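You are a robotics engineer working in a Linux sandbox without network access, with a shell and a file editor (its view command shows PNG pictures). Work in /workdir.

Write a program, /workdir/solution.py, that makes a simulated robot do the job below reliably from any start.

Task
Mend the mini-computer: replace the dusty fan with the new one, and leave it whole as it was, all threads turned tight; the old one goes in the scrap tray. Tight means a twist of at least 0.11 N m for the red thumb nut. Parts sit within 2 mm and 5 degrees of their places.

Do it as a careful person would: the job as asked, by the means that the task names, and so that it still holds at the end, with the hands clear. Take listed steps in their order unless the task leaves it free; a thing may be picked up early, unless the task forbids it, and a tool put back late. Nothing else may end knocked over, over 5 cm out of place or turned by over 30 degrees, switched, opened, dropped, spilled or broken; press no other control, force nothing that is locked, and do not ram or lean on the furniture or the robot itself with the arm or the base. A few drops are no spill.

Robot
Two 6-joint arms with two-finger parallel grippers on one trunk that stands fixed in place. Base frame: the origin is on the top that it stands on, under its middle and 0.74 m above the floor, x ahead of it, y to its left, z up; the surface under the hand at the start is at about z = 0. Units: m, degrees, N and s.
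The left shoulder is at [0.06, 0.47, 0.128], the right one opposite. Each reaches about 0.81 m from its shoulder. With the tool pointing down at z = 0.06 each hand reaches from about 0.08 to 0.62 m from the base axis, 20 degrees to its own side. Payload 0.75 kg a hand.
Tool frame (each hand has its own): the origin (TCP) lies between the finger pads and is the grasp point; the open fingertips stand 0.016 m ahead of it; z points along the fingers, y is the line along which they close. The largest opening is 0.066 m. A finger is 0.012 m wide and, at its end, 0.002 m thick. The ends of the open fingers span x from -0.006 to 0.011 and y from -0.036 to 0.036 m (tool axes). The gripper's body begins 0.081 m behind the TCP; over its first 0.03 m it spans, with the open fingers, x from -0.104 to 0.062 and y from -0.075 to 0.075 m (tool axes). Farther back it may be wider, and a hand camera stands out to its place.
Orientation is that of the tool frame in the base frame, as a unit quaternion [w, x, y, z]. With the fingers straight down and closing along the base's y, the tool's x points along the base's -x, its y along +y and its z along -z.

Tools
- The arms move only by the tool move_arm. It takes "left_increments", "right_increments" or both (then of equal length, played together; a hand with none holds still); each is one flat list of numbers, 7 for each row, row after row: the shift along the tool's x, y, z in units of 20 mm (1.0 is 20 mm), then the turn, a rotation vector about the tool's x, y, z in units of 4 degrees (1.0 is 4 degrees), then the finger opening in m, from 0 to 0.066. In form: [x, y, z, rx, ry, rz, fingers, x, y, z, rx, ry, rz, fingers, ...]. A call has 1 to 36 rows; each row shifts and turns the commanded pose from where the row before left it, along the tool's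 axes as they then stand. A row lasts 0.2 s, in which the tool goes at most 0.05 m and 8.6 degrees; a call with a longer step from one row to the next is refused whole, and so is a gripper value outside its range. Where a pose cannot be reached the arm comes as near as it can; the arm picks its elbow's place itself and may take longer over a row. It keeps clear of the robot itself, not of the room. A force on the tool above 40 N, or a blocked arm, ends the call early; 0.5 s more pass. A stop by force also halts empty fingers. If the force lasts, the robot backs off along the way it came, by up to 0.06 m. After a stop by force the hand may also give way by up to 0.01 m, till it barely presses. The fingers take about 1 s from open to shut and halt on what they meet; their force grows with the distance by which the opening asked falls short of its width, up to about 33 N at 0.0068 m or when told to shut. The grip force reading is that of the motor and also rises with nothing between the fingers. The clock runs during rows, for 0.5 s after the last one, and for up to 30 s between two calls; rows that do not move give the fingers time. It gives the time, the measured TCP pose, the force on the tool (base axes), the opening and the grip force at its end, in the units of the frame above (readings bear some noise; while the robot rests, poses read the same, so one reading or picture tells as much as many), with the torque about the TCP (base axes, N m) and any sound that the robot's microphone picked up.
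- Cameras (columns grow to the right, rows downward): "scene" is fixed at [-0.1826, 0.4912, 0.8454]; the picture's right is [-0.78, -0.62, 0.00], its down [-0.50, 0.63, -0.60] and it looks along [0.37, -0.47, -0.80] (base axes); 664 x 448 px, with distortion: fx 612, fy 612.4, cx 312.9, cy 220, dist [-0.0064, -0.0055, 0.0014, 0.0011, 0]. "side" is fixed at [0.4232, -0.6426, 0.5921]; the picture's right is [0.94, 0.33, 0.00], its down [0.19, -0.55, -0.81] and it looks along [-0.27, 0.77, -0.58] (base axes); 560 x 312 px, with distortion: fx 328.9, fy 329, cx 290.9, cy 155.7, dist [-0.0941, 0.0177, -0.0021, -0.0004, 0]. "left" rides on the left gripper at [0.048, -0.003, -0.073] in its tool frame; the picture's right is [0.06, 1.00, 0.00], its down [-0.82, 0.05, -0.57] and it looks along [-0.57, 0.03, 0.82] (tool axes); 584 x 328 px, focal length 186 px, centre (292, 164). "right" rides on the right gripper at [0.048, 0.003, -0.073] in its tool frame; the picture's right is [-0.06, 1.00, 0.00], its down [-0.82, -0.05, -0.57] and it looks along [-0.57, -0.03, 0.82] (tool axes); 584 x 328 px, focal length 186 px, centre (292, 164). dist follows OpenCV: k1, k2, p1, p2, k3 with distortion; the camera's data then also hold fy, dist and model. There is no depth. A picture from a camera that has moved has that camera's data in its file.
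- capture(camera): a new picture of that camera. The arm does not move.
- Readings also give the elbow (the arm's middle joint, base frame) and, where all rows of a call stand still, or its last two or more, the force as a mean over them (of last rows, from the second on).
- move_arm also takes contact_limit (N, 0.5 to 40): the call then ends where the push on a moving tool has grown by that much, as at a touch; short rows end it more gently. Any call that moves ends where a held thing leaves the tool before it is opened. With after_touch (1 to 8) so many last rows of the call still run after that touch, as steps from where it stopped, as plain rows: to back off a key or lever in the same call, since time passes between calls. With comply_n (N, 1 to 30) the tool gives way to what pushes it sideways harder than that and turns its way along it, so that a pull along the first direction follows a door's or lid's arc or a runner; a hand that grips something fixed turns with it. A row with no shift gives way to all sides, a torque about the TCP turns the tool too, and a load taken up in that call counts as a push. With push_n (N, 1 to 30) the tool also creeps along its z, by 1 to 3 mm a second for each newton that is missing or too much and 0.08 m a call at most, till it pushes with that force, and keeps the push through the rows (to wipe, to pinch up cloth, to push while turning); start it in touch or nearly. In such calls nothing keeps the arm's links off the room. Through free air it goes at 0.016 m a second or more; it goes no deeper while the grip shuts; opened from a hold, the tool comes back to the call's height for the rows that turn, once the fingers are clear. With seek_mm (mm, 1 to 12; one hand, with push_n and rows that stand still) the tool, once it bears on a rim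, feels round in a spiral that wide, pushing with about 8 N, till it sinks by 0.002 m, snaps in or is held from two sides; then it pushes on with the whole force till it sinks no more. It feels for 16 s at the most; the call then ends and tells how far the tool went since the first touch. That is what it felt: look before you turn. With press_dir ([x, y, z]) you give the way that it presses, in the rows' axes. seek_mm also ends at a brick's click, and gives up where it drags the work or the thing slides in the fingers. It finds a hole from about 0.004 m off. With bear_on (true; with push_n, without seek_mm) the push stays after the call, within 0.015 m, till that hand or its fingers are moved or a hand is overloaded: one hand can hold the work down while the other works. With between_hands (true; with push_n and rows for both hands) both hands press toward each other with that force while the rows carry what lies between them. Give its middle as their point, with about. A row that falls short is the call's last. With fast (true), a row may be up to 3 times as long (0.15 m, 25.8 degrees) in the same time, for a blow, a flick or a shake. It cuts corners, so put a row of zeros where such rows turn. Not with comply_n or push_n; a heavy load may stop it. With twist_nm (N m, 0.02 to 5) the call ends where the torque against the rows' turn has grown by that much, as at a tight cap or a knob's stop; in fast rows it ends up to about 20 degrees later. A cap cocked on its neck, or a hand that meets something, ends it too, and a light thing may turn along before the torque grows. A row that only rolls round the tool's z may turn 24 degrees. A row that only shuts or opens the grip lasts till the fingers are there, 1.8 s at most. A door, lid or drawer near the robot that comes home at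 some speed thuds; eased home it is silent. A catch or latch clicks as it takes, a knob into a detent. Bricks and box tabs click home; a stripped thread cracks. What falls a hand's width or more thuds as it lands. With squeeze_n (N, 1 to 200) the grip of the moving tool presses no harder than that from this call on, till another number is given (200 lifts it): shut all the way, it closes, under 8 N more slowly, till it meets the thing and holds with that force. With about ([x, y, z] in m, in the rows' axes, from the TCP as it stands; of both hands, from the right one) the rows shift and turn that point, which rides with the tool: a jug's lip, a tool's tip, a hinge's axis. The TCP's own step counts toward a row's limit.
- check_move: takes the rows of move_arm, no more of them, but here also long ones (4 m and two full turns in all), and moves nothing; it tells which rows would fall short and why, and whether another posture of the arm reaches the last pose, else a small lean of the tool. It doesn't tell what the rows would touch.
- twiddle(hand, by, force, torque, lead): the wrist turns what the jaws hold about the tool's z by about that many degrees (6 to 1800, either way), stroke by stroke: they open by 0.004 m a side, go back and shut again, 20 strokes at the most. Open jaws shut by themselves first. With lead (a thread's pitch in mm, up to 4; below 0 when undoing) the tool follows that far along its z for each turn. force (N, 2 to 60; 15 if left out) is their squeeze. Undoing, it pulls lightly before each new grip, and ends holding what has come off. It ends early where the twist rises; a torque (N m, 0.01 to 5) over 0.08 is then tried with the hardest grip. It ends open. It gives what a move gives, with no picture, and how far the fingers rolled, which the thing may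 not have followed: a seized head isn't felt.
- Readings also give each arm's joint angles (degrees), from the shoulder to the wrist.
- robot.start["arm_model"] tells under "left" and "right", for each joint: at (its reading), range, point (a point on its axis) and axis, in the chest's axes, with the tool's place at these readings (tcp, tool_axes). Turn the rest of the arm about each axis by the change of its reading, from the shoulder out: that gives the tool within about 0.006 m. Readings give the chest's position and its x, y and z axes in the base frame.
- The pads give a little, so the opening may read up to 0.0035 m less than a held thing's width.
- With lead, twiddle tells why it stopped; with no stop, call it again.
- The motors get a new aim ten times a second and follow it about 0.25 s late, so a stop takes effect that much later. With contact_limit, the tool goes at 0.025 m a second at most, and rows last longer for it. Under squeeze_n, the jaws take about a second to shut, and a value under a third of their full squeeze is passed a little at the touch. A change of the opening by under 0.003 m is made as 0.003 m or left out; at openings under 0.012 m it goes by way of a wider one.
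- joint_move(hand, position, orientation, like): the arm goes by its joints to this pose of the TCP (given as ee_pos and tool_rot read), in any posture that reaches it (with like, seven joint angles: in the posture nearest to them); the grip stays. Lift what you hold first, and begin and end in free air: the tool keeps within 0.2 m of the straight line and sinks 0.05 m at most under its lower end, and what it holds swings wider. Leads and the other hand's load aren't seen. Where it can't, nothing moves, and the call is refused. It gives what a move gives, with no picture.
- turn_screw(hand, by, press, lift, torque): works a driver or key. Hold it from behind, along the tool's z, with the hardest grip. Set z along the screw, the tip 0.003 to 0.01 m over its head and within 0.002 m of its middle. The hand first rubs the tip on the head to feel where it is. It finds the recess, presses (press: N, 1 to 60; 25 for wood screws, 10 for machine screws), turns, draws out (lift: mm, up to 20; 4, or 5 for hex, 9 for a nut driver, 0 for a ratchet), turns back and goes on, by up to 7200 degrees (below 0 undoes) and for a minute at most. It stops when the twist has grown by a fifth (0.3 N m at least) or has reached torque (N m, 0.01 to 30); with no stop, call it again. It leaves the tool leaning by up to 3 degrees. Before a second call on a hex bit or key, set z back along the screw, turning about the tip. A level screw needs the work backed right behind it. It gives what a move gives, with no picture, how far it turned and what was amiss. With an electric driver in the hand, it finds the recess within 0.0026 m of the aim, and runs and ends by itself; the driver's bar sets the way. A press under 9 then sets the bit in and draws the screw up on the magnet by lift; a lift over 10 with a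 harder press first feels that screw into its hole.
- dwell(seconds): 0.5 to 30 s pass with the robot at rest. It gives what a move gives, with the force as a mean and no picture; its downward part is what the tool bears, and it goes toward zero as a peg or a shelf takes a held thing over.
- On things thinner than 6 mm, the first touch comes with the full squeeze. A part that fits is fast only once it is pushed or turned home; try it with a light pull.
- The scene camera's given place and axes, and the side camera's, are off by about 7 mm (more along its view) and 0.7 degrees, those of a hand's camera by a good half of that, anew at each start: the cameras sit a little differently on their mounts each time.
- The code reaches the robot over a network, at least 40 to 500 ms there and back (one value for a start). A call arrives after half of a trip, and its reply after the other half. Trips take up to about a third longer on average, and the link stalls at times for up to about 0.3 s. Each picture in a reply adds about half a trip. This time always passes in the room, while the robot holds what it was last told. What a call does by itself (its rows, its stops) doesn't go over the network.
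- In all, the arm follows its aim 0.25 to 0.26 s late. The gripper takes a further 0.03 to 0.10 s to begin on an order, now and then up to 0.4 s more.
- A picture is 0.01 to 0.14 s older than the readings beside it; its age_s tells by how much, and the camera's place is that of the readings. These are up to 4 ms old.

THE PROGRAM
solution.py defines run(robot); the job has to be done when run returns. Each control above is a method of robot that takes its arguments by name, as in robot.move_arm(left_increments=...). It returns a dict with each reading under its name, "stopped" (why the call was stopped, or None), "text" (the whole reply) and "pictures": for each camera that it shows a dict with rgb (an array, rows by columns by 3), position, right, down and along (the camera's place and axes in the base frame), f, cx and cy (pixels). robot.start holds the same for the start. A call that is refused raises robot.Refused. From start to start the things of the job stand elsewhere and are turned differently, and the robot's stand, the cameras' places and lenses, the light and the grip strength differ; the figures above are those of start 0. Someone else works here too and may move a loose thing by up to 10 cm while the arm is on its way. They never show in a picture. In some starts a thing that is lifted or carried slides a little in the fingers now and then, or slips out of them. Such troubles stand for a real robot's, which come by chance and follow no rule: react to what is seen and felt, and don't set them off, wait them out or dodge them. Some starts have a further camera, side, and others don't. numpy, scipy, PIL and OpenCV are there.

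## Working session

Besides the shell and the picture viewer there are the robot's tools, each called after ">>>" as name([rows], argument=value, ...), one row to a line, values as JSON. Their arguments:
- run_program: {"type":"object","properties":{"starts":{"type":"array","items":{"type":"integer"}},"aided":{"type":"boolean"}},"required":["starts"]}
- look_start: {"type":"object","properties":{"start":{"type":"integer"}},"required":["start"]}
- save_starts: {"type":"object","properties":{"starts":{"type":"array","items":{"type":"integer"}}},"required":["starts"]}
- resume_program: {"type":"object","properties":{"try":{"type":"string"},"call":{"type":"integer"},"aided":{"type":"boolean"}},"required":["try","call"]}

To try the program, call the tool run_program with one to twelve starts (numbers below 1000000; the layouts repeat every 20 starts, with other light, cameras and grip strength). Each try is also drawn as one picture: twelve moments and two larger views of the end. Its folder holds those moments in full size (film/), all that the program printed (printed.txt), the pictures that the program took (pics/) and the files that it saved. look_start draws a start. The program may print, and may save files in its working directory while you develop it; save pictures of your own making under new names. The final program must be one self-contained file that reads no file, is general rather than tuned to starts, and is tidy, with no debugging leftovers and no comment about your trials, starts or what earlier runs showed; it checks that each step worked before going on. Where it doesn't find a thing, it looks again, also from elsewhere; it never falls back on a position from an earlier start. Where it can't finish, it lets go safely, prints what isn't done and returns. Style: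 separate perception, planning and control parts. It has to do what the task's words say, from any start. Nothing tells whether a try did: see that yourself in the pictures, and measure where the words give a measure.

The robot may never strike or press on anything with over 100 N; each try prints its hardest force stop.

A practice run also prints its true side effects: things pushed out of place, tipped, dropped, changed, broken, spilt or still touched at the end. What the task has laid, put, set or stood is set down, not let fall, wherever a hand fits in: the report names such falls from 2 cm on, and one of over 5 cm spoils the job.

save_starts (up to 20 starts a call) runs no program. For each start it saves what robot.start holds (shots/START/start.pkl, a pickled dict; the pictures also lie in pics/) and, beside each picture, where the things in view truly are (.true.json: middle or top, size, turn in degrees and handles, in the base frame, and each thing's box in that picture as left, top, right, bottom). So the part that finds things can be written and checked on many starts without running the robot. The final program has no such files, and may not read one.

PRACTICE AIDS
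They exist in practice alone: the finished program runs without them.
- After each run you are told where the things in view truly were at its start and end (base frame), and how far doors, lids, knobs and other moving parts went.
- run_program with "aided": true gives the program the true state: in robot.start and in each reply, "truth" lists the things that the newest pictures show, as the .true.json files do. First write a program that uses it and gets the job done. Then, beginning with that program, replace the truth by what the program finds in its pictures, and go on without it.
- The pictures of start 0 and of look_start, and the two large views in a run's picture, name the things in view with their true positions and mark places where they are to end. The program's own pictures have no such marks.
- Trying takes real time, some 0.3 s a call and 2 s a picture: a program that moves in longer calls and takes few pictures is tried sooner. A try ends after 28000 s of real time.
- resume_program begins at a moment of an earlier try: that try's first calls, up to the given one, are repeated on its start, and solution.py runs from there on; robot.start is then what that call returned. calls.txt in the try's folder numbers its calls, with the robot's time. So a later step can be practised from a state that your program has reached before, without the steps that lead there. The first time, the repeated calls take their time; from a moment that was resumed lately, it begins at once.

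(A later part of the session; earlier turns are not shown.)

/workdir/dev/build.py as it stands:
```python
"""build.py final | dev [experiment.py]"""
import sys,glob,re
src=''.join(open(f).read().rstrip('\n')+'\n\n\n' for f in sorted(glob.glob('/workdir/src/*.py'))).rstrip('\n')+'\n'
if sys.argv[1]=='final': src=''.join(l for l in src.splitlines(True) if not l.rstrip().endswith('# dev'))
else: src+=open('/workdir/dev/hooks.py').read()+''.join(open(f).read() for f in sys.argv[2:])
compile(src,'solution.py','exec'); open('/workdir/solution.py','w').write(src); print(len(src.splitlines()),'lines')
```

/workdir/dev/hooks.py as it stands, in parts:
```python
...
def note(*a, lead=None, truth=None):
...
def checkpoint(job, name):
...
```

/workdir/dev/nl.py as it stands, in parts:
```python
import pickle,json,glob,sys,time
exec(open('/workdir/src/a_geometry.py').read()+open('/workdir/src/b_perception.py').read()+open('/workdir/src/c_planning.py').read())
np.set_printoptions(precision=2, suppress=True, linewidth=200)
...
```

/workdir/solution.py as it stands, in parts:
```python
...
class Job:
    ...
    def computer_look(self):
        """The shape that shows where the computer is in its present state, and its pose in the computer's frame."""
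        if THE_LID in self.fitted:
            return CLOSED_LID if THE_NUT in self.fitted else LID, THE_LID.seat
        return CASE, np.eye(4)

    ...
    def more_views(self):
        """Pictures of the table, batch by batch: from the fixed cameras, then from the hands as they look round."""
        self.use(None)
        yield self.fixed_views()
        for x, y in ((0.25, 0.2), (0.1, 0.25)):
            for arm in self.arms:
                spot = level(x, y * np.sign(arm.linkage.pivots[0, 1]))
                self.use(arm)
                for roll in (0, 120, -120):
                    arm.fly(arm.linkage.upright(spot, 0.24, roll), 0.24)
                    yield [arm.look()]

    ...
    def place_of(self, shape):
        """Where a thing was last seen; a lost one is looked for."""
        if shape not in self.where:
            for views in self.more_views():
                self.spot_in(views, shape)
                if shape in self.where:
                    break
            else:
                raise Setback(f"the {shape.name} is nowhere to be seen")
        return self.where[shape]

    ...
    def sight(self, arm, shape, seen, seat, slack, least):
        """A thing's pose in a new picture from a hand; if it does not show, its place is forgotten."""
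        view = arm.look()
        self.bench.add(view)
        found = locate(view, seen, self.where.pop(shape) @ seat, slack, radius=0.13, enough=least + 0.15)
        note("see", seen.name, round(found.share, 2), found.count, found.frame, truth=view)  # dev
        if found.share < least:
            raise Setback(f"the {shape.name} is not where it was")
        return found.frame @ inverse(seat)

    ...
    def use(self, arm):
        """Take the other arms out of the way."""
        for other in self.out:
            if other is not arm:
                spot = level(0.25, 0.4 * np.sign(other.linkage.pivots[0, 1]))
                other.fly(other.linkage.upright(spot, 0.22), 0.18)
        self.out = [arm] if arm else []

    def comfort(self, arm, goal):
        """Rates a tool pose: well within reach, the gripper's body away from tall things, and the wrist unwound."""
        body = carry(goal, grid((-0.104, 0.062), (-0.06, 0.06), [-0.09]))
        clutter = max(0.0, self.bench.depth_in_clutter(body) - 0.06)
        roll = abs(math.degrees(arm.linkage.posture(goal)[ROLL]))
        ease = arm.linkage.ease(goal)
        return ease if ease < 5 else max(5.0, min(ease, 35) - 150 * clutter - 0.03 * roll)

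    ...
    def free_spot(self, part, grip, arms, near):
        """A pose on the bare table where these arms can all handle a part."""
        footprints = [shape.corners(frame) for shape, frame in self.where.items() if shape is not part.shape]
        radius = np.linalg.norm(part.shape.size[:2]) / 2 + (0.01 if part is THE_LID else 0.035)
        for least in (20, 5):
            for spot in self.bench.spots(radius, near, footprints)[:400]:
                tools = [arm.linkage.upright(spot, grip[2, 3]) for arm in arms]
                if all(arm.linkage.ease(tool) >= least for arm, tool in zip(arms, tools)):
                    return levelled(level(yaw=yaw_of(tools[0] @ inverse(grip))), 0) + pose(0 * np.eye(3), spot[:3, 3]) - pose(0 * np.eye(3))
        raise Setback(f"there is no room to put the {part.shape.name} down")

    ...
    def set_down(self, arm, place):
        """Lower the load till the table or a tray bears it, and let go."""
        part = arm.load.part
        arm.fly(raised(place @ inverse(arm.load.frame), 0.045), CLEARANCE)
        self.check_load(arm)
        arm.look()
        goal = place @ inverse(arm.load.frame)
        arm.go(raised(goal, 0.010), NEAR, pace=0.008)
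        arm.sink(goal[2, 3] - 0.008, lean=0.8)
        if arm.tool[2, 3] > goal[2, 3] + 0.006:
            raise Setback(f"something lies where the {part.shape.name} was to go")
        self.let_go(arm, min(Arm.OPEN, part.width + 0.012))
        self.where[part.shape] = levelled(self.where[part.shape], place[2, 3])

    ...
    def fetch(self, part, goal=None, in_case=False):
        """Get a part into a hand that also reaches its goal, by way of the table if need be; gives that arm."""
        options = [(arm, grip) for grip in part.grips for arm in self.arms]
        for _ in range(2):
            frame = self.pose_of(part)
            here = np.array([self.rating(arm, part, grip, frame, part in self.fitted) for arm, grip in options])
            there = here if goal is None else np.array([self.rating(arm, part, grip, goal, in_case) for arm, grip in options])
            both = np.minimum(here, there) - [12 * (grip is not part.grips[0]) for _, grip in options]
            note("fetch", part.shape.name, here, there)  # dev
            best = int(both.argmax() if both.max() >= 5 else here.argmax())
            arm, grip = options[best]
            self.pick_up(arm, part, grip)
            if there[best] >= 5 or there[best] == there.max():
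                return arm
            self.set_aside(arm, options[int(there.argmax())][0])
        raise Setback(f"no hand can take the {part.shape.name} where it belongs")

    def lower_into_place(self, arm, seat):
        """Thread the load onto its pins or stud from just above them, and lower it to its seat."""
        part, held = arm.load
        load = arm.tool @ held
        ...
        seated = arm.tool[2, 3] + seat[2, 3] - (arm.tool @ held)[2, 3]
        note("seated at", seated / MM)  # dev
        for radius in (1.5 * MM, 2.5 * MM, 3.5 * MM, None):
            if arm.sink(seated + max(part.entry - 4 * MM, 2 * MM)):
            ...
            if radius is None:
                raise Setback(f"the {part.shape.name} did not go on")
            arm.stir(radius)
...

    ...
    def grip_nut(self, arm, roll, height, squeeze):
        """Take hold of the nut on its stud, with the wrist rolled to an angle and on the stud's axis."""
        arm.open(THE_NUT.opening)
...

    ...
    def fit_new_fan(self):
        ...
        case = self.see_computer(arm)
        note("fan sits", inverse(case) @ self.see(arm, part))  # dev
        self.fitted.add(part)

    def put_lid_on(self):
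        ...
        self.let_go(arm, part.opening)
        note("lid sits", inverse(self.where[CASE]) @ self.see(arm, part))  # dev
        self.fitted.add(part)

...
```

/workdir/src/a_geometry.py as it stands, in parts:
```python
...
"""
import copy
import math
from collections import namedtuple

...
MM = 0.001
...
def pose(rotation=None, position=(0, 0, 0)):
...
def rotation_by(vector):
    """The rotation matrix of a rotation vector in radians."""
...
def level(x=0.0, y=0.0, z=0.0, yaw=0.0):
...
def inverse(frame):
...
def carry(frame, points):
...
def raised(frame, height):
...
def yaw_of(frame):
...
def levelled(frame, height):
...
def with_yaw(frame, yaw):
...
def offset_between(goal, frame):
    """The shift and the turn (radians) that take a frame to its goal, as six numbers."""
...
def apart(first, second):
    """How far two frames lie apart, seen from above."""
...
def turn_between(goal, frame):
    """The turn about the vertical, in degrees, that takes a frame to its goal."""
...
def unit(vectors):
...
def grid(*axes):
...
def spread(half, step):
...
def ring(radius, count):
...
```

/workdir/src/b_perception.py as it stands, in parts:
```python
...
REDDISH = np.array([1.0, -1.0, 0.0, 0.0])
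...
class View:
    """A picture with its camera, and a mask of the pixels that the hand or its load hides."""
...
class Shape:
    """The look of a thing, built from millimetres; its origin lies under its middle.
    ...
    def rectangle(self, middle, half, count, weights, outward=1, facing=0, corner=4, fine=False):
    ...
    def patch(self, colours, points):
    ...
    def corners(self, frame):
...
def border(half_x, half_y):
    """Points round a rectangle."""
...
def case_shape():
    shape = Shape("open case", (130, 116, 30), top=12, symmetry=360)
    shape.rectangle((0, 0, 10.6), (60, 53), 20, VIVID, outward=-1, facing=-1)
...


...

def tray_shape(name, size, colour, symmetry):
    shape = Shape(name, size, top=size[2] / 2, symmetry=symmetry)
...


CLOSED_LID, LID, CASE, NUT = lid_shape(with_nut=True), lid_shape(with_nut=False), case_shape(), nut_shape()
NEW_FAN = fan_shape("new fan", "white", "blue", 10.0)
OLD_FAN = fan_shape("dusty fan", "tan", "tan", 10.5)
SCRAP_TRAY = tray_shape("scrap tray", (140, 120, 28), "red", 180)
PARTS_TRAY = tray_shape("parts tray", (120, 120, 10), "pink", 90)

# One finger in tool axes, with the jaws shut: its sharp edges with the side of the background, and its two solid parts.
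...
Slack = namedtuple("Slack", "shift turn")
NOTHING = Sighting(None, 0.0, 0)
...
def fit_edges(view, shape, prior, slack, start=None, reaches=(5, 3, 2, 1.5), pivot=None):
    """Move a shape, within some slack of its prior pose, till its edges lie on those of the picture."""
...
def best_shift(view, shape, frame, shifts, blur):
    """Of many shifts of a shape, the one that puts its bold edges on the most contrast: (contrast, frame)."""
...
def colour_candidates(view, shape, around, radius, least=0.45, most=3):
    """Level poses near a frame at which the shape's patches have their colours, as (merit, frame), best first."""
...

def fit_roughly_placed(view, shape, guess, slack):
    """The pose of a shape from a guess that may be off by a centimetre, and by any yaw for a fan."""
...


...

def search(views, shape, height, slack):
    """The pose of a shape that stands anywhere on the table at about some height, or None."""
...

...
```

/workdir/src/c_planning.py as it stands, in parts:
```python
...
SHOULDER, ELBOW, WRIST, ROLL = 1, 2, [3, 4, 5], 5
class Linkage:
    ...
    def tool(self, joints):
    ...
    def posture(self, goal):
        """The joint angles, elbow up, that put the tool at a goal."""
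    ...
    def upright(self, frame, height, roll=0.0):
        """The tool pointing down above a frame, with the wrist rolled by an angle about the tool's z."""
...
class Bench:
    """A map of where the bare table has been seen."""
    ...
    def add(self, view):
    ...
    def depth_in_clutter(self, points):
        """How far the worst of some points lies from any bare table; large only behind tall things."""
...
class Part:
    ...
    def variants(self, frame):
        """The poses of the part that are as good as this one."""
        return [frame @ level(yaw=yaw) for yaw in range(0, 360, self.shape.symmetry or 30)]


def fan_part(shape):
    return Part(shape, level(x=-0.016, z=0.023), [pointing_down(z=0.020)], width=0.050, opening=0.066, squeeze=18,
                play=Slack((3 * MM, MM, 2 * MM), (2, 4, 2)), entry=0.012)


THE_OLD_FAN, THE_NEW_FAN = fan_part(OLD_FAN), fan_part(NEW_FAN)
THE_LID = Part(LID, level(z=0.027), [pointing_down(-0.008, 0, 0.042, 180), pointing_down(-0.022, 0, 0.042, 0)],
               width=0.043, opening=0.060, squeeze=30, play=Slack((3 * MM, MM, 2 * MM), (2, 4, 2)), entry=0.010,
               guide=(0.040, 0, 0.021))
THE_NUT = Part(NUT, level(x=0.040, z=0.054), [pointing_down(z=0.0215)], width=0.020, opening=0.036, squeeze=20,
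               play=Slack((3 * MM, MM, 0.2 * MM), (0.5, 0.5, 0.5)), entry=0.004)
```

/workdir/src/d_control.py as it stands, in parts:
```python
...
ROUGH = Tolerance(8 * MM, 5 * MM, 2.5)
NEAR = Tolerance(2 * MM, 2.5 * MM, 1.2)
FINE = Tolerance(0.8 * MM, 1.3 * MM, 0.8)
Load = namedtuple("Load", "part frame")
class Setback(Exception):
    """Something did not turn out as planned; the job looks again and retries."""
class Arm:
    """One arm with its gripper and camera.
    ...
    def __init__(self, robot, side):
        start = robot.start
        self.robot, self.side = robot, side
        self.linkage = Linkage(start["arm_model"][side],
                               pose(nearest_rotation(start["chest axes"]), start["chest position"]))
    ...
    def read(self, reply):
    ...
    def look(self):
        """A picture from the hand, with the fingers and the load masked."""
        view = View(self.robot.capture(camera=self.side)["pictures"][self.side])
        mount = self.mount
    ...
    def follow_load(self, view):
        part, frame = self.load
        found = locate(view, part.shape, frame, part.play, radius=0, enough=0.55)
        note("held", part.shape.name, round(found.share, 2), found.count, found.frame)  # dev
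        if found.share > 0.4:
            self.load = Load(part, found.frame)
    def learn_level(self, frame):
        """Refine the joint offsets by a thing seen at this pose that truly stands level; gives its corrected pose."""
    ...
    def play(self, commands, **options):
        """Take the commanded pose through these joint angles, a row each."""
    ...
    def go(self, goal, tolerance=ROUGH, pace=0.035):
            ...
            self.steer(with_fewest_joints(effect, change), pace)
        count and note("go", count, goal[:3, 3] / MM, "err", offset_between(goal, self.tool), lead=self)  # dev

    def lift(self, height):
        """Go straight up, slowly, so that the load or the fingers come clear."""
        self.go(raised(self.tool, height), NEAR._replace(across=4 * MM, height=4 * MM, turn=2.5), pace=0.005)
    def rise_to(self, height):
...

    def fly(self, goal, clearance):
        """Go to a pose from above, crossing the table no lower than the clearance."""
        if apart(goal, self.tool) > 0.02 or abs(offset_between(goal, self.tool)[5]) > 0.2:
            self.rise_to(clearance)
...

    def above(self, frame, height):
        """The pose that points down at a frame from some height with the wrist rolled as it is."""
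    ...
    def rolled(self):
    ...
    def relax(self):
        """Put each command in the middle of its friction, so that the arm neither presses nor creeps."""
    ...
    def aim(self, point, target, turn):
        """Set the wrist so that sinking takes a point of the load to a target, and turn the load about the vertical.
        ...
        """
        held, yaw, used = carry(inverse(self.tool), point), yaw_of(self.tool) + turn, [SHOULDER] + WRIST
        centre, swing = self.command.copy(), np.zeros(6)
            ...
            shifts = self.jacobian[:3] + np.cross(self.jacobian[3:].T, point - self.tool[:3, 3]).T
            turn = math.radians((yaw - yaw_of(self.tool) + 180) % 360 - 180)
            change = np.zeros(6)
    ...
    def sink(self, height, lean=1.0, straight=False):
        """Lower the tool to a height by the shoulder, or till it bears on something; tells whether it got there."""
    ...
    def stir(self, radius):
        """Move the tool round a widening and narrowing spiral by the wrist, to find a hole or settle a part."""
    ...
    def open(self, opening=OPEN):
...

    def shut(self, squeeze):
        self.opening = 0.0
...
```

```bash
cd /workdir; python3 - <<'E'
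p='src/b_perception.py'; s=open(p).read()
def rep(a,b,new):
    global s
    i=s.index(a); j=s.index(b,i); s=s[:i]+new+s[j:]
rep('def fit_roughly_placed(','def search(','''def fit_roughly_placed(view, shape, guess, slack, lean=0):
    """The pose of a shape from a guess that may be off by a centimetre, by some lean, and by any yaw for a fan."""
    turns = np.arange(0, 90, 6) if shape.symmetry == 90 else spread(8 + lean, 4) if shape.symmetry else [0]
    step, sight = shape.size[0] / 40 + MM, unit(guess[:3, 3] - view.camera[:3, 3])
    shifts = grid(spread(4 * step, step), spread(4 * step, step), [0])
    shifts = (shifts[:, None] + spread(0.016, 0.008)[:, None] * sight).reshape(-1, 3)
    frames = [guess @ pose(rotation_by(tilt), shape.top * Z) @ level(z=-shape.top, yaw=turn)
              for tilt in ring(math.radians(lean), 8 if lean else 1) for turn in turns]
    ranked = sorted((best_shift(view, shape, frame, shifts, 2.5) for frame in frames), key=lambda entry: -entry[0])
    best = NOTHING
    for _, frame in ranked[:5 if lean else 2]:
        rough = fit_edges(view, shape, frame, slack, reaches=(7, 5, 4)).frame
        for nudge in (0, -2.5 * MM, 2.5 * MM) if rough is not None else ():
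            found = fit_edges(view, shape, frame, slack, rough @ level(x=nudge), (3, 2, 2, 1.5))
            best = found if found.count > best.count else best
    return best


def locate(view, shape, guess, slack, radius, enough):
    """A shape's pose in a picture: where it is thought to be, else wherever it shows within the radius."""
    best = fit_edges(view, shape, guess, slack)
    if best.share < enough:
        starts = [guess] + [frame for _, frame in (colour_candidates(view, shape, guess, radius) if radius else ())]
        for lean, start in itertools.product((0, 20) if np.min(slack.turn) > 10 else (0,), starts):
            found = fit_roughly_placed(view, shape, start, slack, lean)
            best = found if found.share > best.share else best
            if best.share > enough:
                break
    return best


''')
s=s.replace('''PARTS_TRAY = tray_shape("parts tray", (120, 120, 10), "pink", 90)
''','').replace('''SCRAP_TRAY = tray_shape("scrap tray", (140, 120, 28), "red", 180)''','SCRAP_TRAY = tray_shape()')
rep('def tray_shape(','CLOSED_LID, LID','''def tray_shape():
    shape = Shape("scrap tray", (140, 120, 28), top=14, symmetry=180)
    shape.rectangle((0, 0, 28), (70, 60), 20, REDDISH, outward=-1, facing=-1, corner=10)
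    shape.rectangle((0, 0, 1), (70, 60), 20, REDDISH, outward=-1, facing=1, corner=10)
    shape.patch("red", border(60, 50))
    shape.patch("red", border(35, 25))
    shape.patch("table", border(80, 70))
    return shape


''')
s=s.replace('Shape("open case"','Shape("computer"')
open(p,'w').write(s)
p='src/a_geometry.py'; s=open(p).read()
s=s.replace('import copy\n','import copy\nimport itertools\n'); open(p,'w').write(s)
p='src/d_control.py'; s=open(p).read()
s=s.replace('''        count and note("go", count, goal[:3, 3] / MM, "err", offset_between(goal, self.tool), lead=self)  # dev
''','''        count and note("go", count, goal[:3, 3] / MM, "err", offset_between(goal, self.tool), lead=self)  # dev
        if np.linalg.norm((goal - self.tool)[:3, 3]) > 0.015:
            raise Setback(f"something is in the way of the {self.side} arm")
''')
s=s.replace('abs(offset_between(goal, self.tool)[5]) > 0.2','abs(turn_between(goal, self.tool)) > 12')
s=s.replace('turn = math.radians((yaw - yaw_of(self.tool) + 180) % 360 - 180)','turn = math.radians(turn_between(heading, self.tool))').replace('held, yaw, used = carry(inverse(self.tool), point), yaw_of(self.tool) + turn, [SHOULDER] + WRIST','held, heading, used = carry(inverse(self.tool), point), level(yaw=turn) @ self.tool, [SHOULDER] + WRIST')
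open(p,'w').write(s)
E
cat > src/e_job.py <<'E'
# ---------------------------------------------------------------------------------------------------------------------
# The job
# ---------------------------------------------------------------------------------------------------------------------

LOOSE, LEANING = Slack(15 * MM, (5, 5, 10)), Slack((15 * MM, 15 * MM, 10 * MM), (12, 12, 15))
STANDING, ON_TABLE = Slack((20 * MM, 20 * MM, MM), (1, 1, 20)), Slack((10 * MM, 10 * MM, 0.2 * MM), (0.2, 0.2, 10))
STROKE, PITCH = 320, 0.7 * MM


class Job:
    def __init__(self, robot):
        self.robot = robot
        self.arms = [Arm(robot, side) for side in ("left", "right")]
        self.out = list(self.arms)
        self.calibrated = []
        self.bench = Bench()
        self.where = {}
        self.fitted = {THE_NUT, THE_LID, THE_OLD_FAN}

    # Finding things

    def computer_look(self):
        """The shape that shows where the computer is in its present state, and its pose in the computer's frame."""
        if THE_LID in self.fitted:
            return CLOSED_LID if THE_NUT in self.fitted else LID, THE_LID.seat
        return CASE, np.eye(4)

    def fixed_views(self):
        cameras = [name for name in ("scene", "side") if name in self.robot.start["pictures"]]
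        return [View(self.robot.capture(camera=name)["pictures"][name]) for name in cameras]

    def more_views(self):
        """Pictures of the table, batch by batch: from the fixed cameras, then from the hands as they look round."""
        self.use(None)
        yield self.fixed_views()
        for x, y in ((0.25, 0.15), (0.12, 0.22)):
            for arm in self.arms:
                self.use(arm)
                for roll in (0, 120, -120):
                    arm.fly(arm.linkage.upright(level(x, y * arm.sign), 0.22, roll))
                    yield [arm.look()]

    def spot_in(self, views, shape):
        seen, seat = self.computer_look() if shape is CASE else (shape, np.eye(4))
        leans = shape in (NEW_FAN, OLD_FAN)
        frame = search(views, seen, 0.006 if leans else seat[2, 3], LEANING if leans else STANDING)
        note("spot", shape.name, frame)  # dev
        if frame is not None:
            self.where[shape] = frame if leans else levelled(frame, 0)

    def place_of(self, shape):
        """Where a thing was last seen; a lost one is looked for."""
        if shape not in self.where:
            for views in self.more_views():
                self.spot_in(views, shape)
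                if shape in self.where:
                    break
            else:
                raise Setback(f"the {shape.name} is nowhere to be seen")
        return self.where[shape]

    def pose_of(self, part):
        return self.place_of(CASE) @ part.seat if part in self.fitted else self.place_of(part.shape)

    def sight(self, arm, shape, slack, least):
        """A thing's pose in a new picture from a hand; if it does not show, its place is forgotten."""
        seen, seat = self.computer_look() if shape is CASE else (shape, np.eye(4))
        view = arm.look()
        self.bench.add(view)
        found = locate(view, seen, self.where.pop(shape) @ seat, slack, radius=0.13, enough=least + 0.15)
        note("see", seen.name, round(found.share, 2), found.count, found.frame, truth=view)  # dev
        if found.share < least:
            raise Setback(f"the {shape.name} is not where it was")
        self.where[shape] = found.frame @ inverse(seat)
        return self.where[shape]

    def see_computer(self, arm):
        self.where[CASE] = levelled(arm.learn_level(self.sight(arm, CASE, LOOSE, least=0.7)), 0)
        return self.where[CASE]

    def see(self, arm, part):
        if part in self.fitted:
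            return self.see_computer(arm) @ part.seat
        return self.sight(arm, part.shape, ON_TABLE if part is THE_NUT else LEANING, least=0.6)

    # Choosing hands, grips and spots

    def use(self, arm):
        """Take the other arms out of the way."""
        for other in self.out:
            if other is not arm:
                other.rise_to(0.15)
                other.fly(other.linkage.upright(level(0.25, 0.4 * other.sign), 0.22))
        self.out = [arm] if arm else []

    def comfort(self, arm, goal):
        """Rates a tool pose: well within reach, the gripper's body away from tall things, and the wrist unwound."""
        body = carry(goal, grid((-0.104, 0.062), (-0.06, 0.06), [-0.09]))
        clutter = max(0.0, self.bench.depth_in_clutter(body) - 0.06)
        roll = abs(math.degrees(arm.linkage.posture(goal)[ROLL]))
        ease = arm.linkage.ease(goal)
        return ease if ease < 5 else max(5.0, min(ease, 35) - 150 * clutter - 0.03 * roll)

    def best_pose(self, arm, part, grip, frame, in_case):
        """Of the equal poses of a part, the one that is best to grip, as (comfort, pose)."""
        poses = part.variants(frame)[::2 if in_case and part.shape.symmetry == 90 else 1]
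        return max(((self.comfort(arm, place @ grip), place) for place in poses), key=lambda entry: entry[0])

    def hand_for(self, part, goal=None, in_case=False):
        """The arm and grip that can take a part to its goal; if there is none, the other arm first passes it on."""
        options = [(arm, grip) for grip in part.grips for arm in self.arms]
        for _ in range(2):
            frame = self.pose_of(part)
            here = np.array([self.best_pose(arm, part, grip, frame, part in self.fitted)[0] for arm, grip in options])
            there = here if goal is None else np.array([self.best_pose(arm, part, grip, goal, in_case)[0]
                                                        for arm, grip in options])
            both = np.minimum(here, there)
            note("hand for", part.shape.name, here, there)  # dev
            if both.max() >= 5:
                liking = [6 * (arm in self.out) + 15 * (grip is part.grips[0]) for arm, grip in options]
                return options[np.where(both >= 5, both + liking, 0).argmax()]
            giver, grip = options[here.argmax()]
            if giver is options[there.argmax()][0]:
                return options[both.argmax()]
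            self.pick_up(giver, part, grip)
            self.set_aside(giver, options[there.argmax()][0])
        raise Setback(f"no hand can take the {part.shape.name} where it belongs")

    # Handling parts

    def call_on(self, arm):
        """Bring an arm into play; the first time it learns its own error from the computer."""
        if arm not in self.calibrated:
            case = self.place_of(CASE)
            back = unit((arm.linkage.pivots[0] - case[:3, 3]) * (1, 1, 0))
            views = (arm.linkage.upright(pose(None, case[:3, 3] + back * step), 0.15) for step in np.arange(0, 1, 0.02))
            self.use(arm)
            self.calibrated.append(arm)
            arm.fly(next(goal for goal in views if arm.linkage.ease(goal) > 10))
            self.see_computer(arm)
        self.use(arm)

    def pick_up(self, arm, part, grip):
        self.pose_of(part)
        self.call_on(arm)
        arm.open()
        arm.fly(raised(self.best_pose(arm, part, grip, self.pose_of(part), part in self.fitted)[1] @ grip, 0.10))
        frame = self.best_pose(arm, part, grip, self.see(arm, part), part in self.fitted)[1]
        for standoff in (0.05, 0.025):
            arm.fly(frame @ grip @ level(z=-standoff), NEAR)
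            before, frame = frame, part.nearest_variant(self.see(arm, part), frame)
        if apart(before, frame) > 6 * MM:
            raise Setback(f"the {part.shape.name} has moved")
        arm.open(part.opening)
        arm.go(frame @ grip, FINE, pace=0.006)
        arm.grasp(part, part.squeeze)
        self.take(arm, part, frame)

    def take(self, arm, part, frame):
        self.where[part.shape] = frame
        self.fitted.discard(part)
        arm.load = Load(part, inverse(arm.tool) @ frame)
        arm.lift(0.02)
        arm.rise_to(arm.clearance())
        arm.look()

    def fetch(self, part, goal=None, in_case=False):
        arm, grip = self.hand_for(part, goal, in_case)
        self.pick_up(arm, part, grip)
        return arm

    def let_go(self, arm):
        part, held = arm.load
        arm.relax()
        self.where[part.shape] = arm.tool @ held
        arm.open(min(Arm.OPEN, part.width + 0.014))
        arm.lift(0.03)
        arm.rise_to(arm.clearance())

    def set_down(self, arm, place):
        """Lower the load till the table or a tray bears it, and let go."""
        part = arm.load.part
        arm.fly(raised(place @ inverse(arm.load.frame), 0.045))
        arm.look()
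        goal = place @ inverse(arm.load.frame)
        arm.go(raised(goal, 0.010), NEAR, pace=0.008)
        arm.sink(goal[2, 3] - 0.012, lean=0.8)
        if arm.tool[2, 3] > goal[2, 3] + 0.007:
            raise Setback(f"something lies where the {part.shape.name} was to go")
        self.let_go(arm)
        self.where[part.shape] = levelled(self.where[part.shape], place[2, 3])

    def set_aside(self, arm, taker=None):
        """Put the load on the bare table, within the reach of the arm that is to take it up again."""
        part, held = arm.load
        footprints = [shape.corners(frame) for shape, frame in self.where.items() if shape is not part.shape]
        radius = max(np.linalg.norm(part.shape.size[:2]) / 2, 0.04)
        spot = self.bench.spot(radius, arm.tool, footprints, [each.linkage for each in {arm, taker or arm}])
        if spot is None:
            raise Setback(f"there is no room to put the {part.shape.name} down")
        roll = np.clip(arm.rolled(), -90, 90)
        self.set_down(arm, with_yaw(spot, yaw_of(arm.linkage.upright(spot, 0, roll) @ held)))

    def hover(self, arm, seat, look):
        """Bring the load to just above its pins or stud; `seat` is in the computer's frame."""
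        part = arm.load.part
        arm.fly(raised(self.where[CASE] @ seat @ inverse(arm.load.frame), 0.045))
        for height in (0.02, 0.005, None):
            self.see_computer(arm) if look else arm.look()
            if height:
                arm.fly(raised(self.where[CASE] @ seat @ inverse(arm.load.frame), part.entry + height), NEAR)

    def lower_into_place(self, arm, seat):
        """Thread the load onto its pins or stud from just above them, and lower it to its seat."""
        part, held = arm.load
        load = arm.tool @ held
        turn = turn_between(seat, load) if part.shape.symmetry else 0.0
        arm.aim(carry(load, part.guide), carry(raised(seat, part.entry), part.guide), turn)
        seated = arm.tool[2, 3] + seat[2, 3] - (arm.tool @ held)[2, 3]
        note("seated at", seated / MM)  # dev
        for radius in (1.5 * MM, 2.5 * MM, 3.5 * MM, None):
            if arm.sink(seated + max(part.entry - 4 * MM, 2 * MM)):
                break
            if radius is None:
                raise Setback(f"the {part.shape.name} did not go on")
            arm.stir(radius)
        for radius in (MM, 2 * MM, None):
            arm.sink(seated - 4 * MM, straight=True)
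            if arm.tool[2, 3] < seated + 1.5 * MM or radius is None:
                break
            arm.stir(radius)
        note("placed", inverse(self.where[CASE]) @ arm.tool @ held)  # dev

    # The thumb nut

    def reach_nut(self, roll):
        nut = self.pose_of(THE_NUT)
        arm = max(self.arms, key=lambda arm: min(arm.linkage.ease(arm.linkage.upright(nut, 0.02)), 40) + 6 * (arm in self.out))
        self.call_on(arm)
        arm.fly(arm.linkage.upright(self.pose_of(THE_NUT), 0.07))
        arm.roll(roll - arm.rolled())
        for height in (0.06, 0.042):
            arm.fly(arm.above(self.see(arm, THE_NUT), height), NEAR)
        return arm

    def grip_nut(self, arm, roll, height, squeeze):
        """Take hold of the nut on its stud, with the wrist rolled to an angle and on the stud's axis."""
        arm.open(THE_NUT.opening)
        arm.roll(roll - arm.rolled())
        nut = self.see_computer(arm) @ level(x=THE_NUT.seat[0, 3], z=height)
        arm.fly(arm.above(nut, THE_NUT.grips[0][2, 3]), FINE)
        arm.grasp(THE_NUT, squeeze)
        return nut

    def unscrew(self):
        arm = self.reach_nut(STROKE / 2)
        for stroke in range(14):
            nut = self.grip_nut(arm, STROKE / 2, min(0.050 + stroke * PITCH * STROKE / 360, 0.054), squeeze=15)
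            held = inverse(arm.tool) @ nut
            arm.roll(-STROKE)
            note("stroke", stroke, inverse(self.where[CASE]) @ arm.tool, arm.reply["moment"])  # dev
            if stroke >= 7:
                self.take(arm, THE_NUT, arm.tool @ held)
                return arm

    # The steps

    def survey(self):
        views = [View(picture) for name, picture in self.robot.start["pictures"].items() if name in ("scene", "side")]
        for shape in (CASE, NEW_FAN, SCRAP_TRAY):
            self.spot_in(views, shape)
        self.use(None)
        for view in views + self.fixed_views():
            self.bench.add(view)

    def lay_new_fan_ready(self):
        self.hand_for(THE_NEW_FAN, self.place_of(CASE) @ THE_NEW_FAN.seat, in_case=True)

    def take_nut_off(self):
        self.set_aside(self.unscrew() if THE_NUT in self.fitted else self.fetch(THE_NUT))

    def take_lid_off(self):
        self.set_aside(self.fetch(THE_LID))

    def scrap_old_fan(self):
        part = THE_OLD_FAN
        arm = self.fetch(part, self.place_of(SCRAP_TRAY))
        for height in (0.14, 0.09):
            place = self.best_pose(arm, part, part.grips[0], self.where[SCRAP_TRAY] @ level(z=height, yaw=90), True)[1]
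            arm.fly(place @ part.grips[0])
            self.where[SCRAP_TRAY] = levelled(self.sight(arm, SCRAP_TRAY, STANDING, least=0.6), 0)
        self.set_down(arm, part.nearest_variant(raised(self.where[SCRAP_TRAY], 0.003), place))
        note("in tray", inverse(self.where[SCRAP_TRAY]) @ self.see(arm, part))  # dev

    def fit_new_fan(self):
        part = THE_NEW_FAN
        arm = self.fetch(part, self.place_of(CASE) @ part.seat, in_case=True)
        seat = inverse(self.where[CASE]) @ self.best_pose(arm, part, part.grips[0], self.where[CASE] @ part.seat, True)[1]
        self.hover(arm, seat, look=True)
        self.lower_into_place(arm, self.where[CASE] @ seat)
        self.let_go(arm)
        case = self.see_computer(arm)
        note("fan sits", inverse(case) @ self.see(arm, part))  # dev
        self.fitted.add(part)

    def put_lid_on(self):
        part = THE_LID
        arm, grip = self.hand_for(part, self.place_of(CASE) @ part.seat)
        self.call_on(arm)
        for height in (0.05, 0.025, 0.015):
            arm.fly(raised(self.where[CASE] @ part.seat @ grip, height), NEAR)
            self.see_computer(arm)
        self.pick_up(arm, part, grip)
        self.hover(arm, part.seat, look=False)
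        self.lower_into_place(arm, self.where[CASE] @ part.seat)
        self.let_go(arm)
        note("lid sits", inverse(self.where[CASE]) @ self.see(arm, part))  # dev
        self.fitted.add(part)

    def put_nut_on(self):
        part = THE_NUT
        arm = self.fetch(part, self.place_of(CASE) @ part.seat)
        arm.fly(arm.linkage.upright(self.where[CASE] @ part.seat, 0.05))
        arm.roll(-STROKE / 2 - arm.rolled())
        seat = with_yaw(part.seat, turn_between(arm.tool @ arm.load.frame, self.where[CASE]))
        self.hover(arm, seat, look=True)
        self.lower_into_place(arm, self.where[CASE] @ seat)

    def tighten_nut(self):
        arm = self.out[0]
        arm.relax()
        arm.roll(STROKE)
        arm.load = None
        self.fitted.add(THE_NUT)
        for stroke in range(1, 5):
            self.grip_nut(arm, -STROKE / 2, 0.054 - stroke * PITCH * STROKE / 360, squeeze=6)
            arm.roll(STROKE)
            note("stroke", stroke, inverse(self.where[CASE]) @ arm.tool, arm.reply["moment"], math.degrees((arm.command - arm.joints)[ROLL]))  # dev

    def withdraw(self):
        checkpoint(self, "withdraw")  # dev

    def recover(self):
        """Get to a safe state with empty hands, from which any step can start anew."""
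        for arm in self.out:
            if arm.load and arm.holds(arm.load.part):
                arm.lift(0.02)
                self.set_aside(arm)
            elif arm.load:
                self.where[arm.load.part.shape] = levelled(arm.tool @ arm.load.frame, 0.012)
            arm.relax()
            arm.open()
            arm.rise_to(0.14)

    def steps(self):
        return [self.survey, self.lay_new_fan_ready, self.take_nut_off, self.take_lid_off, self.scrap_old_fan,
                self.fit_new_fan, self.put_lid_on, self.put_nut_on, self.tighten_nut, self.withdraw]

    def attempt(self, step):
        for count in range(5):
            try:
                if count:
                    self.recover()
                step()
                return True
            except Setback as setback:
                note("SETBACK", setback)  # dev
                checkpoint(self, f"setback{_STATE['calls']}")  # dev
                print(f"{step.__name__}: {setback}")
        return False


def run(robot):
    job = Job(robot)
    for step in job.steps():
        checkpoint(job, step.__name__)  # dev
        if not job.attempt(step):
            return
E
python3 - <<'E'
p='/workdir/src/d_control.py'; s=open(p).read()
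def rep(a,b,new):
    global s
    i=s.index(a); j=s.index(b,i) if b else len(s); s=s[:i]+new+s[j:]
rep('    def fly(self','    def above(self','''    def clearance(self):
        """The height at which the fingers and the load pass over all that stands on the table."""
        return max(0.098, 0.071 + self.load.frame[2, 3]) if self.load else 0.102

    def fly(self, goal, tolerance=ROUGH):
        """Go to a pose; if it is not close by, come to it from above."""
        if apart(goal, self.tool) > 0.02 or abs(turn_between(goal, self.tool)) > 12:
            self.rise_to(self.clearance())
            self.go(raised(goal, max(0.0, self.clearance() - goal[2, 3])))
        self.go(goal, tolerance, pace=0.012)

''')
rep('    def shut(self',None,'''    def grasp(self, part, squeeze):
        self.relax()
        self.opening = 0.0
        self.play([self.command] * 2, squeeze_n=squeeze)
        note("shut", self.gap / MM, self.reply["finger_force"], self.tool[:3, 3] / MM)  # dev
        if not self.holds(part):
            raise Setback(f"the fingers missed the {part.shape.name}")

    def holds(self, part):
        return self.opening == 0 and -4.5 * MM < self.gap - part.width < 2.5 * MM
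''')
s=s.replace('''        self.robot, self.side = robot, side
''','''        self.robot, self.side, self.sign = robot, side, 1 if side == "left" else -1
''')
s=s.replace('''        part, frame = self.load
        found = locate(''','''        part, frame = self.load
        if not self.holds(part):
            raise Setback(f"the {part.shape.name} slipped from the fingers")
        found = locate(''')
open(p,'w').write(s)
p='/workdir/src/c_planning.py'; s=open(p).read()
s=s.replace('''self.shape.symmetry or 30)]
''','''self.shape.symmetry or 30)]

    def nearest_variant(self, frame, other):
        if not self.shape.symmetry:
            return frame @ level(yaw=turn_between(other, frame))
        return min(self.variants(frame), key=lambda variant: abs(turn_between(other, variant)))
''')
s=s.replace("width=0.043, opening=0.060, squeeze=30","width=0.043, opening=0.060, squeeze=25")
open(p,'w').write(s)
E
python3 dev/build.py dev
```

```text
1390 lines
```

>>> run_program(starts=[1,2,3,4], aided=true)

```text
start 1: the program ran to its end; ended at 596 s after 364 calls; force stops 0; side effects: pc fan is still touched; picture: runs/017_start1/film.png
truly, at the start (base frame, m): mini-computer middle [0.196, -0.032, 0.029], turned -100.0 degrees; new fan middle [0.25, -0.27, 0.012], turned 97.0 degrees; finned lid middle [0.196, -0.032, 0.046], turned -100.0 degrees; red thumb nut middle [0.189, -0.072, 0.058], turned -100.0 degrees; scrap top [0.32, 0.33, 0.004], turned -77.0 degrees; new parts tray middle [0.255, -0.195, 0.008], turned -90.0 degrees; mini-computer leaflet middle [0.511, 0.006, 0.133], turned -91.0 degrees; scrap tray middle [0.32, 0.33, 0.014], turned -77.0 degrees
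truly, at the end (base frame, m): mini-computer middle [0.195, -0.034, 0.029], turned -100.0 degrees; new fan middle [0.194, -0.012, 0.073], turned 171.0 degrees; finned lid middle [-0.014, -0.167, 0.019], turned -68.0 degrees; red thumb nut middle [0.124, -0.174, 0.008], turned -135.0 degrees; dusty fan middle [0.312, 0.331, 0.01], turned 13.0 degrees; scrap top [0.32, 0.33, 0.004], turned -77.0 degrees; new parts tray middle [0.255, -0.195, 0.008], turned -90.0 degrees; scrap tray middle [0.32, 0.33, 0.014], turned -77.0 degrees; mini-computer leaflet middle [0.511, 0.006, 0.133], turned -91.0 degrees
fit_new_fan: the computer is not where it was
fit_new_fan: the computer is not where it was
fit_new_fan: the computer is not where it was
fit_new_fan: the computer is not where it was
fit_new_fan: the computer is not where it was

start 2: the program ran to its end; ended at 422 s after 259 calls; force stops 0; side effects: none; picture: runs/017_start2/film.png
truly, at the start (base frame, m): mini-computer middle [0.171, 0.123, 0.029], turned -15.0 degrees; new fan middle [0.285, -0.268, 0.013], turned -44.0 degrees; finned lid middle [0.171, 0.123, 0.046], turned -15.0 degrees; red thumb nut middle [0.209, 0.113, 0.058], turned -15.0 degrees; scrap top [0.251, 0.344, 0.004], turned -116.0 degrees; scrap tray middle [0.251, 0.344, 0.014], turned -116.0 degrees; new parts tray middle [0.36, -0.211, 0.008], turned -97.0 degrees; mended phone middle [0.218, -0.75, 0.008], turned -84.0 degrees; mini-computer leaflet middle [0.514, 0.124, 0.133], turned -93.0 degrees
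truly, at the end (base frame, m): mini-computer middle [0.171, 0.125, 0.029], turned -15.0 degrees; new fan middle [0.093, 0.02, 0.006], turned 73.0 degrees; finned lid middle [-0.021, 0.177, 0.019], turned -11.0 degrees; red thumb nut middle [0.308, 0.076, 0.008], turned -45.0 degrees; dusty fan middle [0.246, 0.346, 0.01], turned -25.0 degrees; scrap top [0.251, 0.344, 0.004], turned -116.0 degrees; new parts tray middle [0.36, -0.211, 0.008], turned -97.0 degrees; scrap tray middle [0.251, 0.344, 0.014], turned -116.0 degrees; mended phone middle [0.218, -0.75, 0.008], turned -84.0 degrees; mini-computer leaflet middle [0.514, 0.124, 0.133], turned -93.0 degrees
fit_new_fan: the computer is not where it was
fit_new_fan: the left arm stopped short: out of reach
fit_new_fan: the left arm stopped short: out of reach
fit_new_fan: the left arm stopped short: out of reach
fit_new_fan: the left arm stopped short: out of reach

start 3: the program ran to its end; ended at 352 s after 202 calls; force stops 0; side effects: none; picture: runs/017_start3/film.png
truly, at the start (base frame, m): mini-computer middle [0.133, 0.079, 0.029], turned -93.0 degrees; new fan middle [0.29, -0.259, 0.015], turned 89.0 degrees; finned lid middle [0.133, 0.079, 0.046], turned -93.0 degrees; red thumb nut middle [0.131, 0.039, 0.058], turned -93.0 degrees; scrap top [0.197, 0.283, 0.004], turned -90.0 degrees; mini-computer leaflet middle [0.425, 0.005, 0.133], turned -90.0 degrees; new parts tray middle [0.244, -0.23, 0.008], turned -96.0 degrees; scrap tray middle [0.197, 0.283, 0.014], turned -90.0 degrees
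truly, at the end (base frame, m): mini-computer middle [0.133, 0.079, 0.029], turned -93.0 degrees; new fan middle [0.134, 0.095, 0.029], turned 87.0 degrees; finned lid middle [-0.043, 0.172, 0.019], turned -124.0 degrees; red thumb nut middle [0.133, -0.065, 0.008], turned -148.0 degrees; dusty fan middle [0.195, 0.287, 0.01], turned 0.0 degrees; scrap top [0.197, 0.283, 0.004], turned -90.0 degrees; scrap tray middle [0.197, 0.283, 0.014], turned -90.0 degrees; mini-computer leaflet middle [0.425, 0.005, 0.133], turned -90.0 degrees; new parts tray middle [0.243, -0.229, 0.008], turned -96.0 degrees
put_lid_on: the right arm cannot reach there
put_lid_on: the right arm cannot reach there
put_lid_on: the right arm cannot reach there
put_lid_on: the right arm cannot reach there
put_lid_on: the right arm cannot reach there

start 4: the program ran to its end; ended at 636 s after 366 calls; force stops 0; side effects: pc tray was pushed out of place; picture: runs/017_start4/film.png
truly, at the start (base frame, m): mini-computer middle [0.157, 0.041, 0.029], turned -74.0 degrees; new fan middle [0.195, -0.263, 0.014], turned 38.0 degrees; finned lid middle [0.157, 0.041, 0.046], turned -74.0 degrees; red thumb nut middle [0.168, 0.003, 0.058], turned -74.0 degrees; scrap top [0.268, 0.29, 0.004], turned -92.0 degrees; mini-computer leaflet middle [0.465, 0.049, 0.133], turned -86.0 degrees; scrap tray middle [0.268, 0.29, 0.014], turned -92.0 degrees; new parts tray middle [0.244, -0.184, 0.008], turned -77.0 degrees
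truly, at the end (base frame, m): mini-computer middle [0.307, -0.098, 0.029], turned -51.0 degrees; finned lid middle [0.307, -0.098, 0.046], turned -51.0 degrees; red thumb nut middle [0.324, -0.007, 0.008], turned -14.0 degrees; dusty fan middle [0.265, 0.289, 0.01], turned -2.0 degrees; scrap top [0.269, 0.287, 0.004], turned -92.0 degrees; mini-computer leaflet middle [0.475, 0.065, 0.133], turned -84.0 degrees; new parts tray middle [0.274, -0.239, 0.008], turned -107.0 degrees; scrap tray middle [0.269, 0.287, 0.014], turned -92.0 degrees
scrap_old_fan: the computer is not where it was
put_nut_on: the thumb nut is not where it was
put_nut_on: the thumb nut is not where it was
put_nut_on: the thumb nut is not where it was
put_nut_on: the thumb nut is not where it was
put_nut_on: the thumb nut is not where it was
```

```bash
cd /workdir; for d in runs/017_*; do echo $d; grep -E "===|SETBACK|Error|sits|placed|in tray|end;" $d/out.txt | grep -v "=== setback" | cut -c1-160; done
```

```text
runs/017_start1
2 2 === survey
6 12 === lay_new_fan_ready
6 12 === take_nut_off
89 156 === take_lid_off
124 210 === scrap_old_fan
163 274 in tray <2.3 2.4 3.5 y-90.0 t1.5,-0.0>
163 274 === fit_new_fan
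188 313 SETBACK the computer is not where it was
235 388 SETBACK the computer is not where it was
278 457 SETBACK the computer is not where it was
319 523 SETBACK the computer is not where it was
364 596 SETBACK the computer is not where it was
364 596 end; real 490.98
runs/017_start2
2 2 === survey
6 10 === lay_new_fan_ready
32 55 === take_nut_off
113 198 === take_lid_off
140 244 === scrap_old_fan
169 290 in tray <-0.1 4.6 3.3 y-89.4 t-0.6,0.2>
169 290 === fit_new_fan
194 328 SETBACK the computer is not where it was
228 383 SETBACK the left arm stopped short: out of reach
238 397 SETBACK the left arm stopped short: out of reach
248 409 SETBACK the left arm stopped short: out of reach
259 422 SETBACK the left arm stopped short: out of reach
259 422 end; real 367.39
runs/017_start3
2 2 === survey
6 12 === lay_new_fan_ready
6 12 === take_nut_off
97 175 === take_lid_off
125 220 === scrap_old_fan
154 265 in tray <4.3 2.8 1.5 y-90.1 t-0.1,-1.2>
154 265 === fit_new_fan
189 336 placed <-15.9 -0.2 23.7 y-179.9 t0.7,-0.8>
196 345 fan sits <-16.2 -0.2 22.9 y-179.6 t0.3,-0.4>
196 345 === put_lid_on
196 345 SETBACK the right arm cannot reach there
198 347 SETBACK the right arm cannot reach there
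200 350 SETBACK the right arm cannot reach there
201 351 SETBACK the right arm cannot reach there
202 352 SETBACK the right arm cannot reach there
202 352 end; real 326.40
runs/017_start4
2 2 === survey
6 13 === lay_new_fan_ready
6 13 === take_nut_off
96 171 === take_lid_off
133 234 === scrap_old_fan
138 245 SETBACK the computer is not where it was
211 368 in tray <-1.1 2.8 2.3 y-90.1 t1.4,-0.6>
211 368 === fit_new_fan
252 447 placed <-15.4 0.0 22.8 y180.0 t-0.7,-0.8>
259 456 fan sits <-15.5 -0.5 22.9 y-179.7 t0.1,0.4>
259 456 === put_lid_on
296 524 placed <0.8 -0.3 26.7 y0.2 t-1.6,-0.1>
300 529 lid sits <-0.3 -0.1 27.4 y0.2 t-0.5,-0.1>
300 529 === put_nut_on
305 536 SETBACK the thumb nut is not where it was
318 558 SETBACK the thumb nut is not where it was
332 581 SETBACK the thumb nut is not where it was
350 610 SETBACK the thumb nut is not where it was
366 636 SETBACK the thumb nut is not where it was
366 636 end; real 548.71
```

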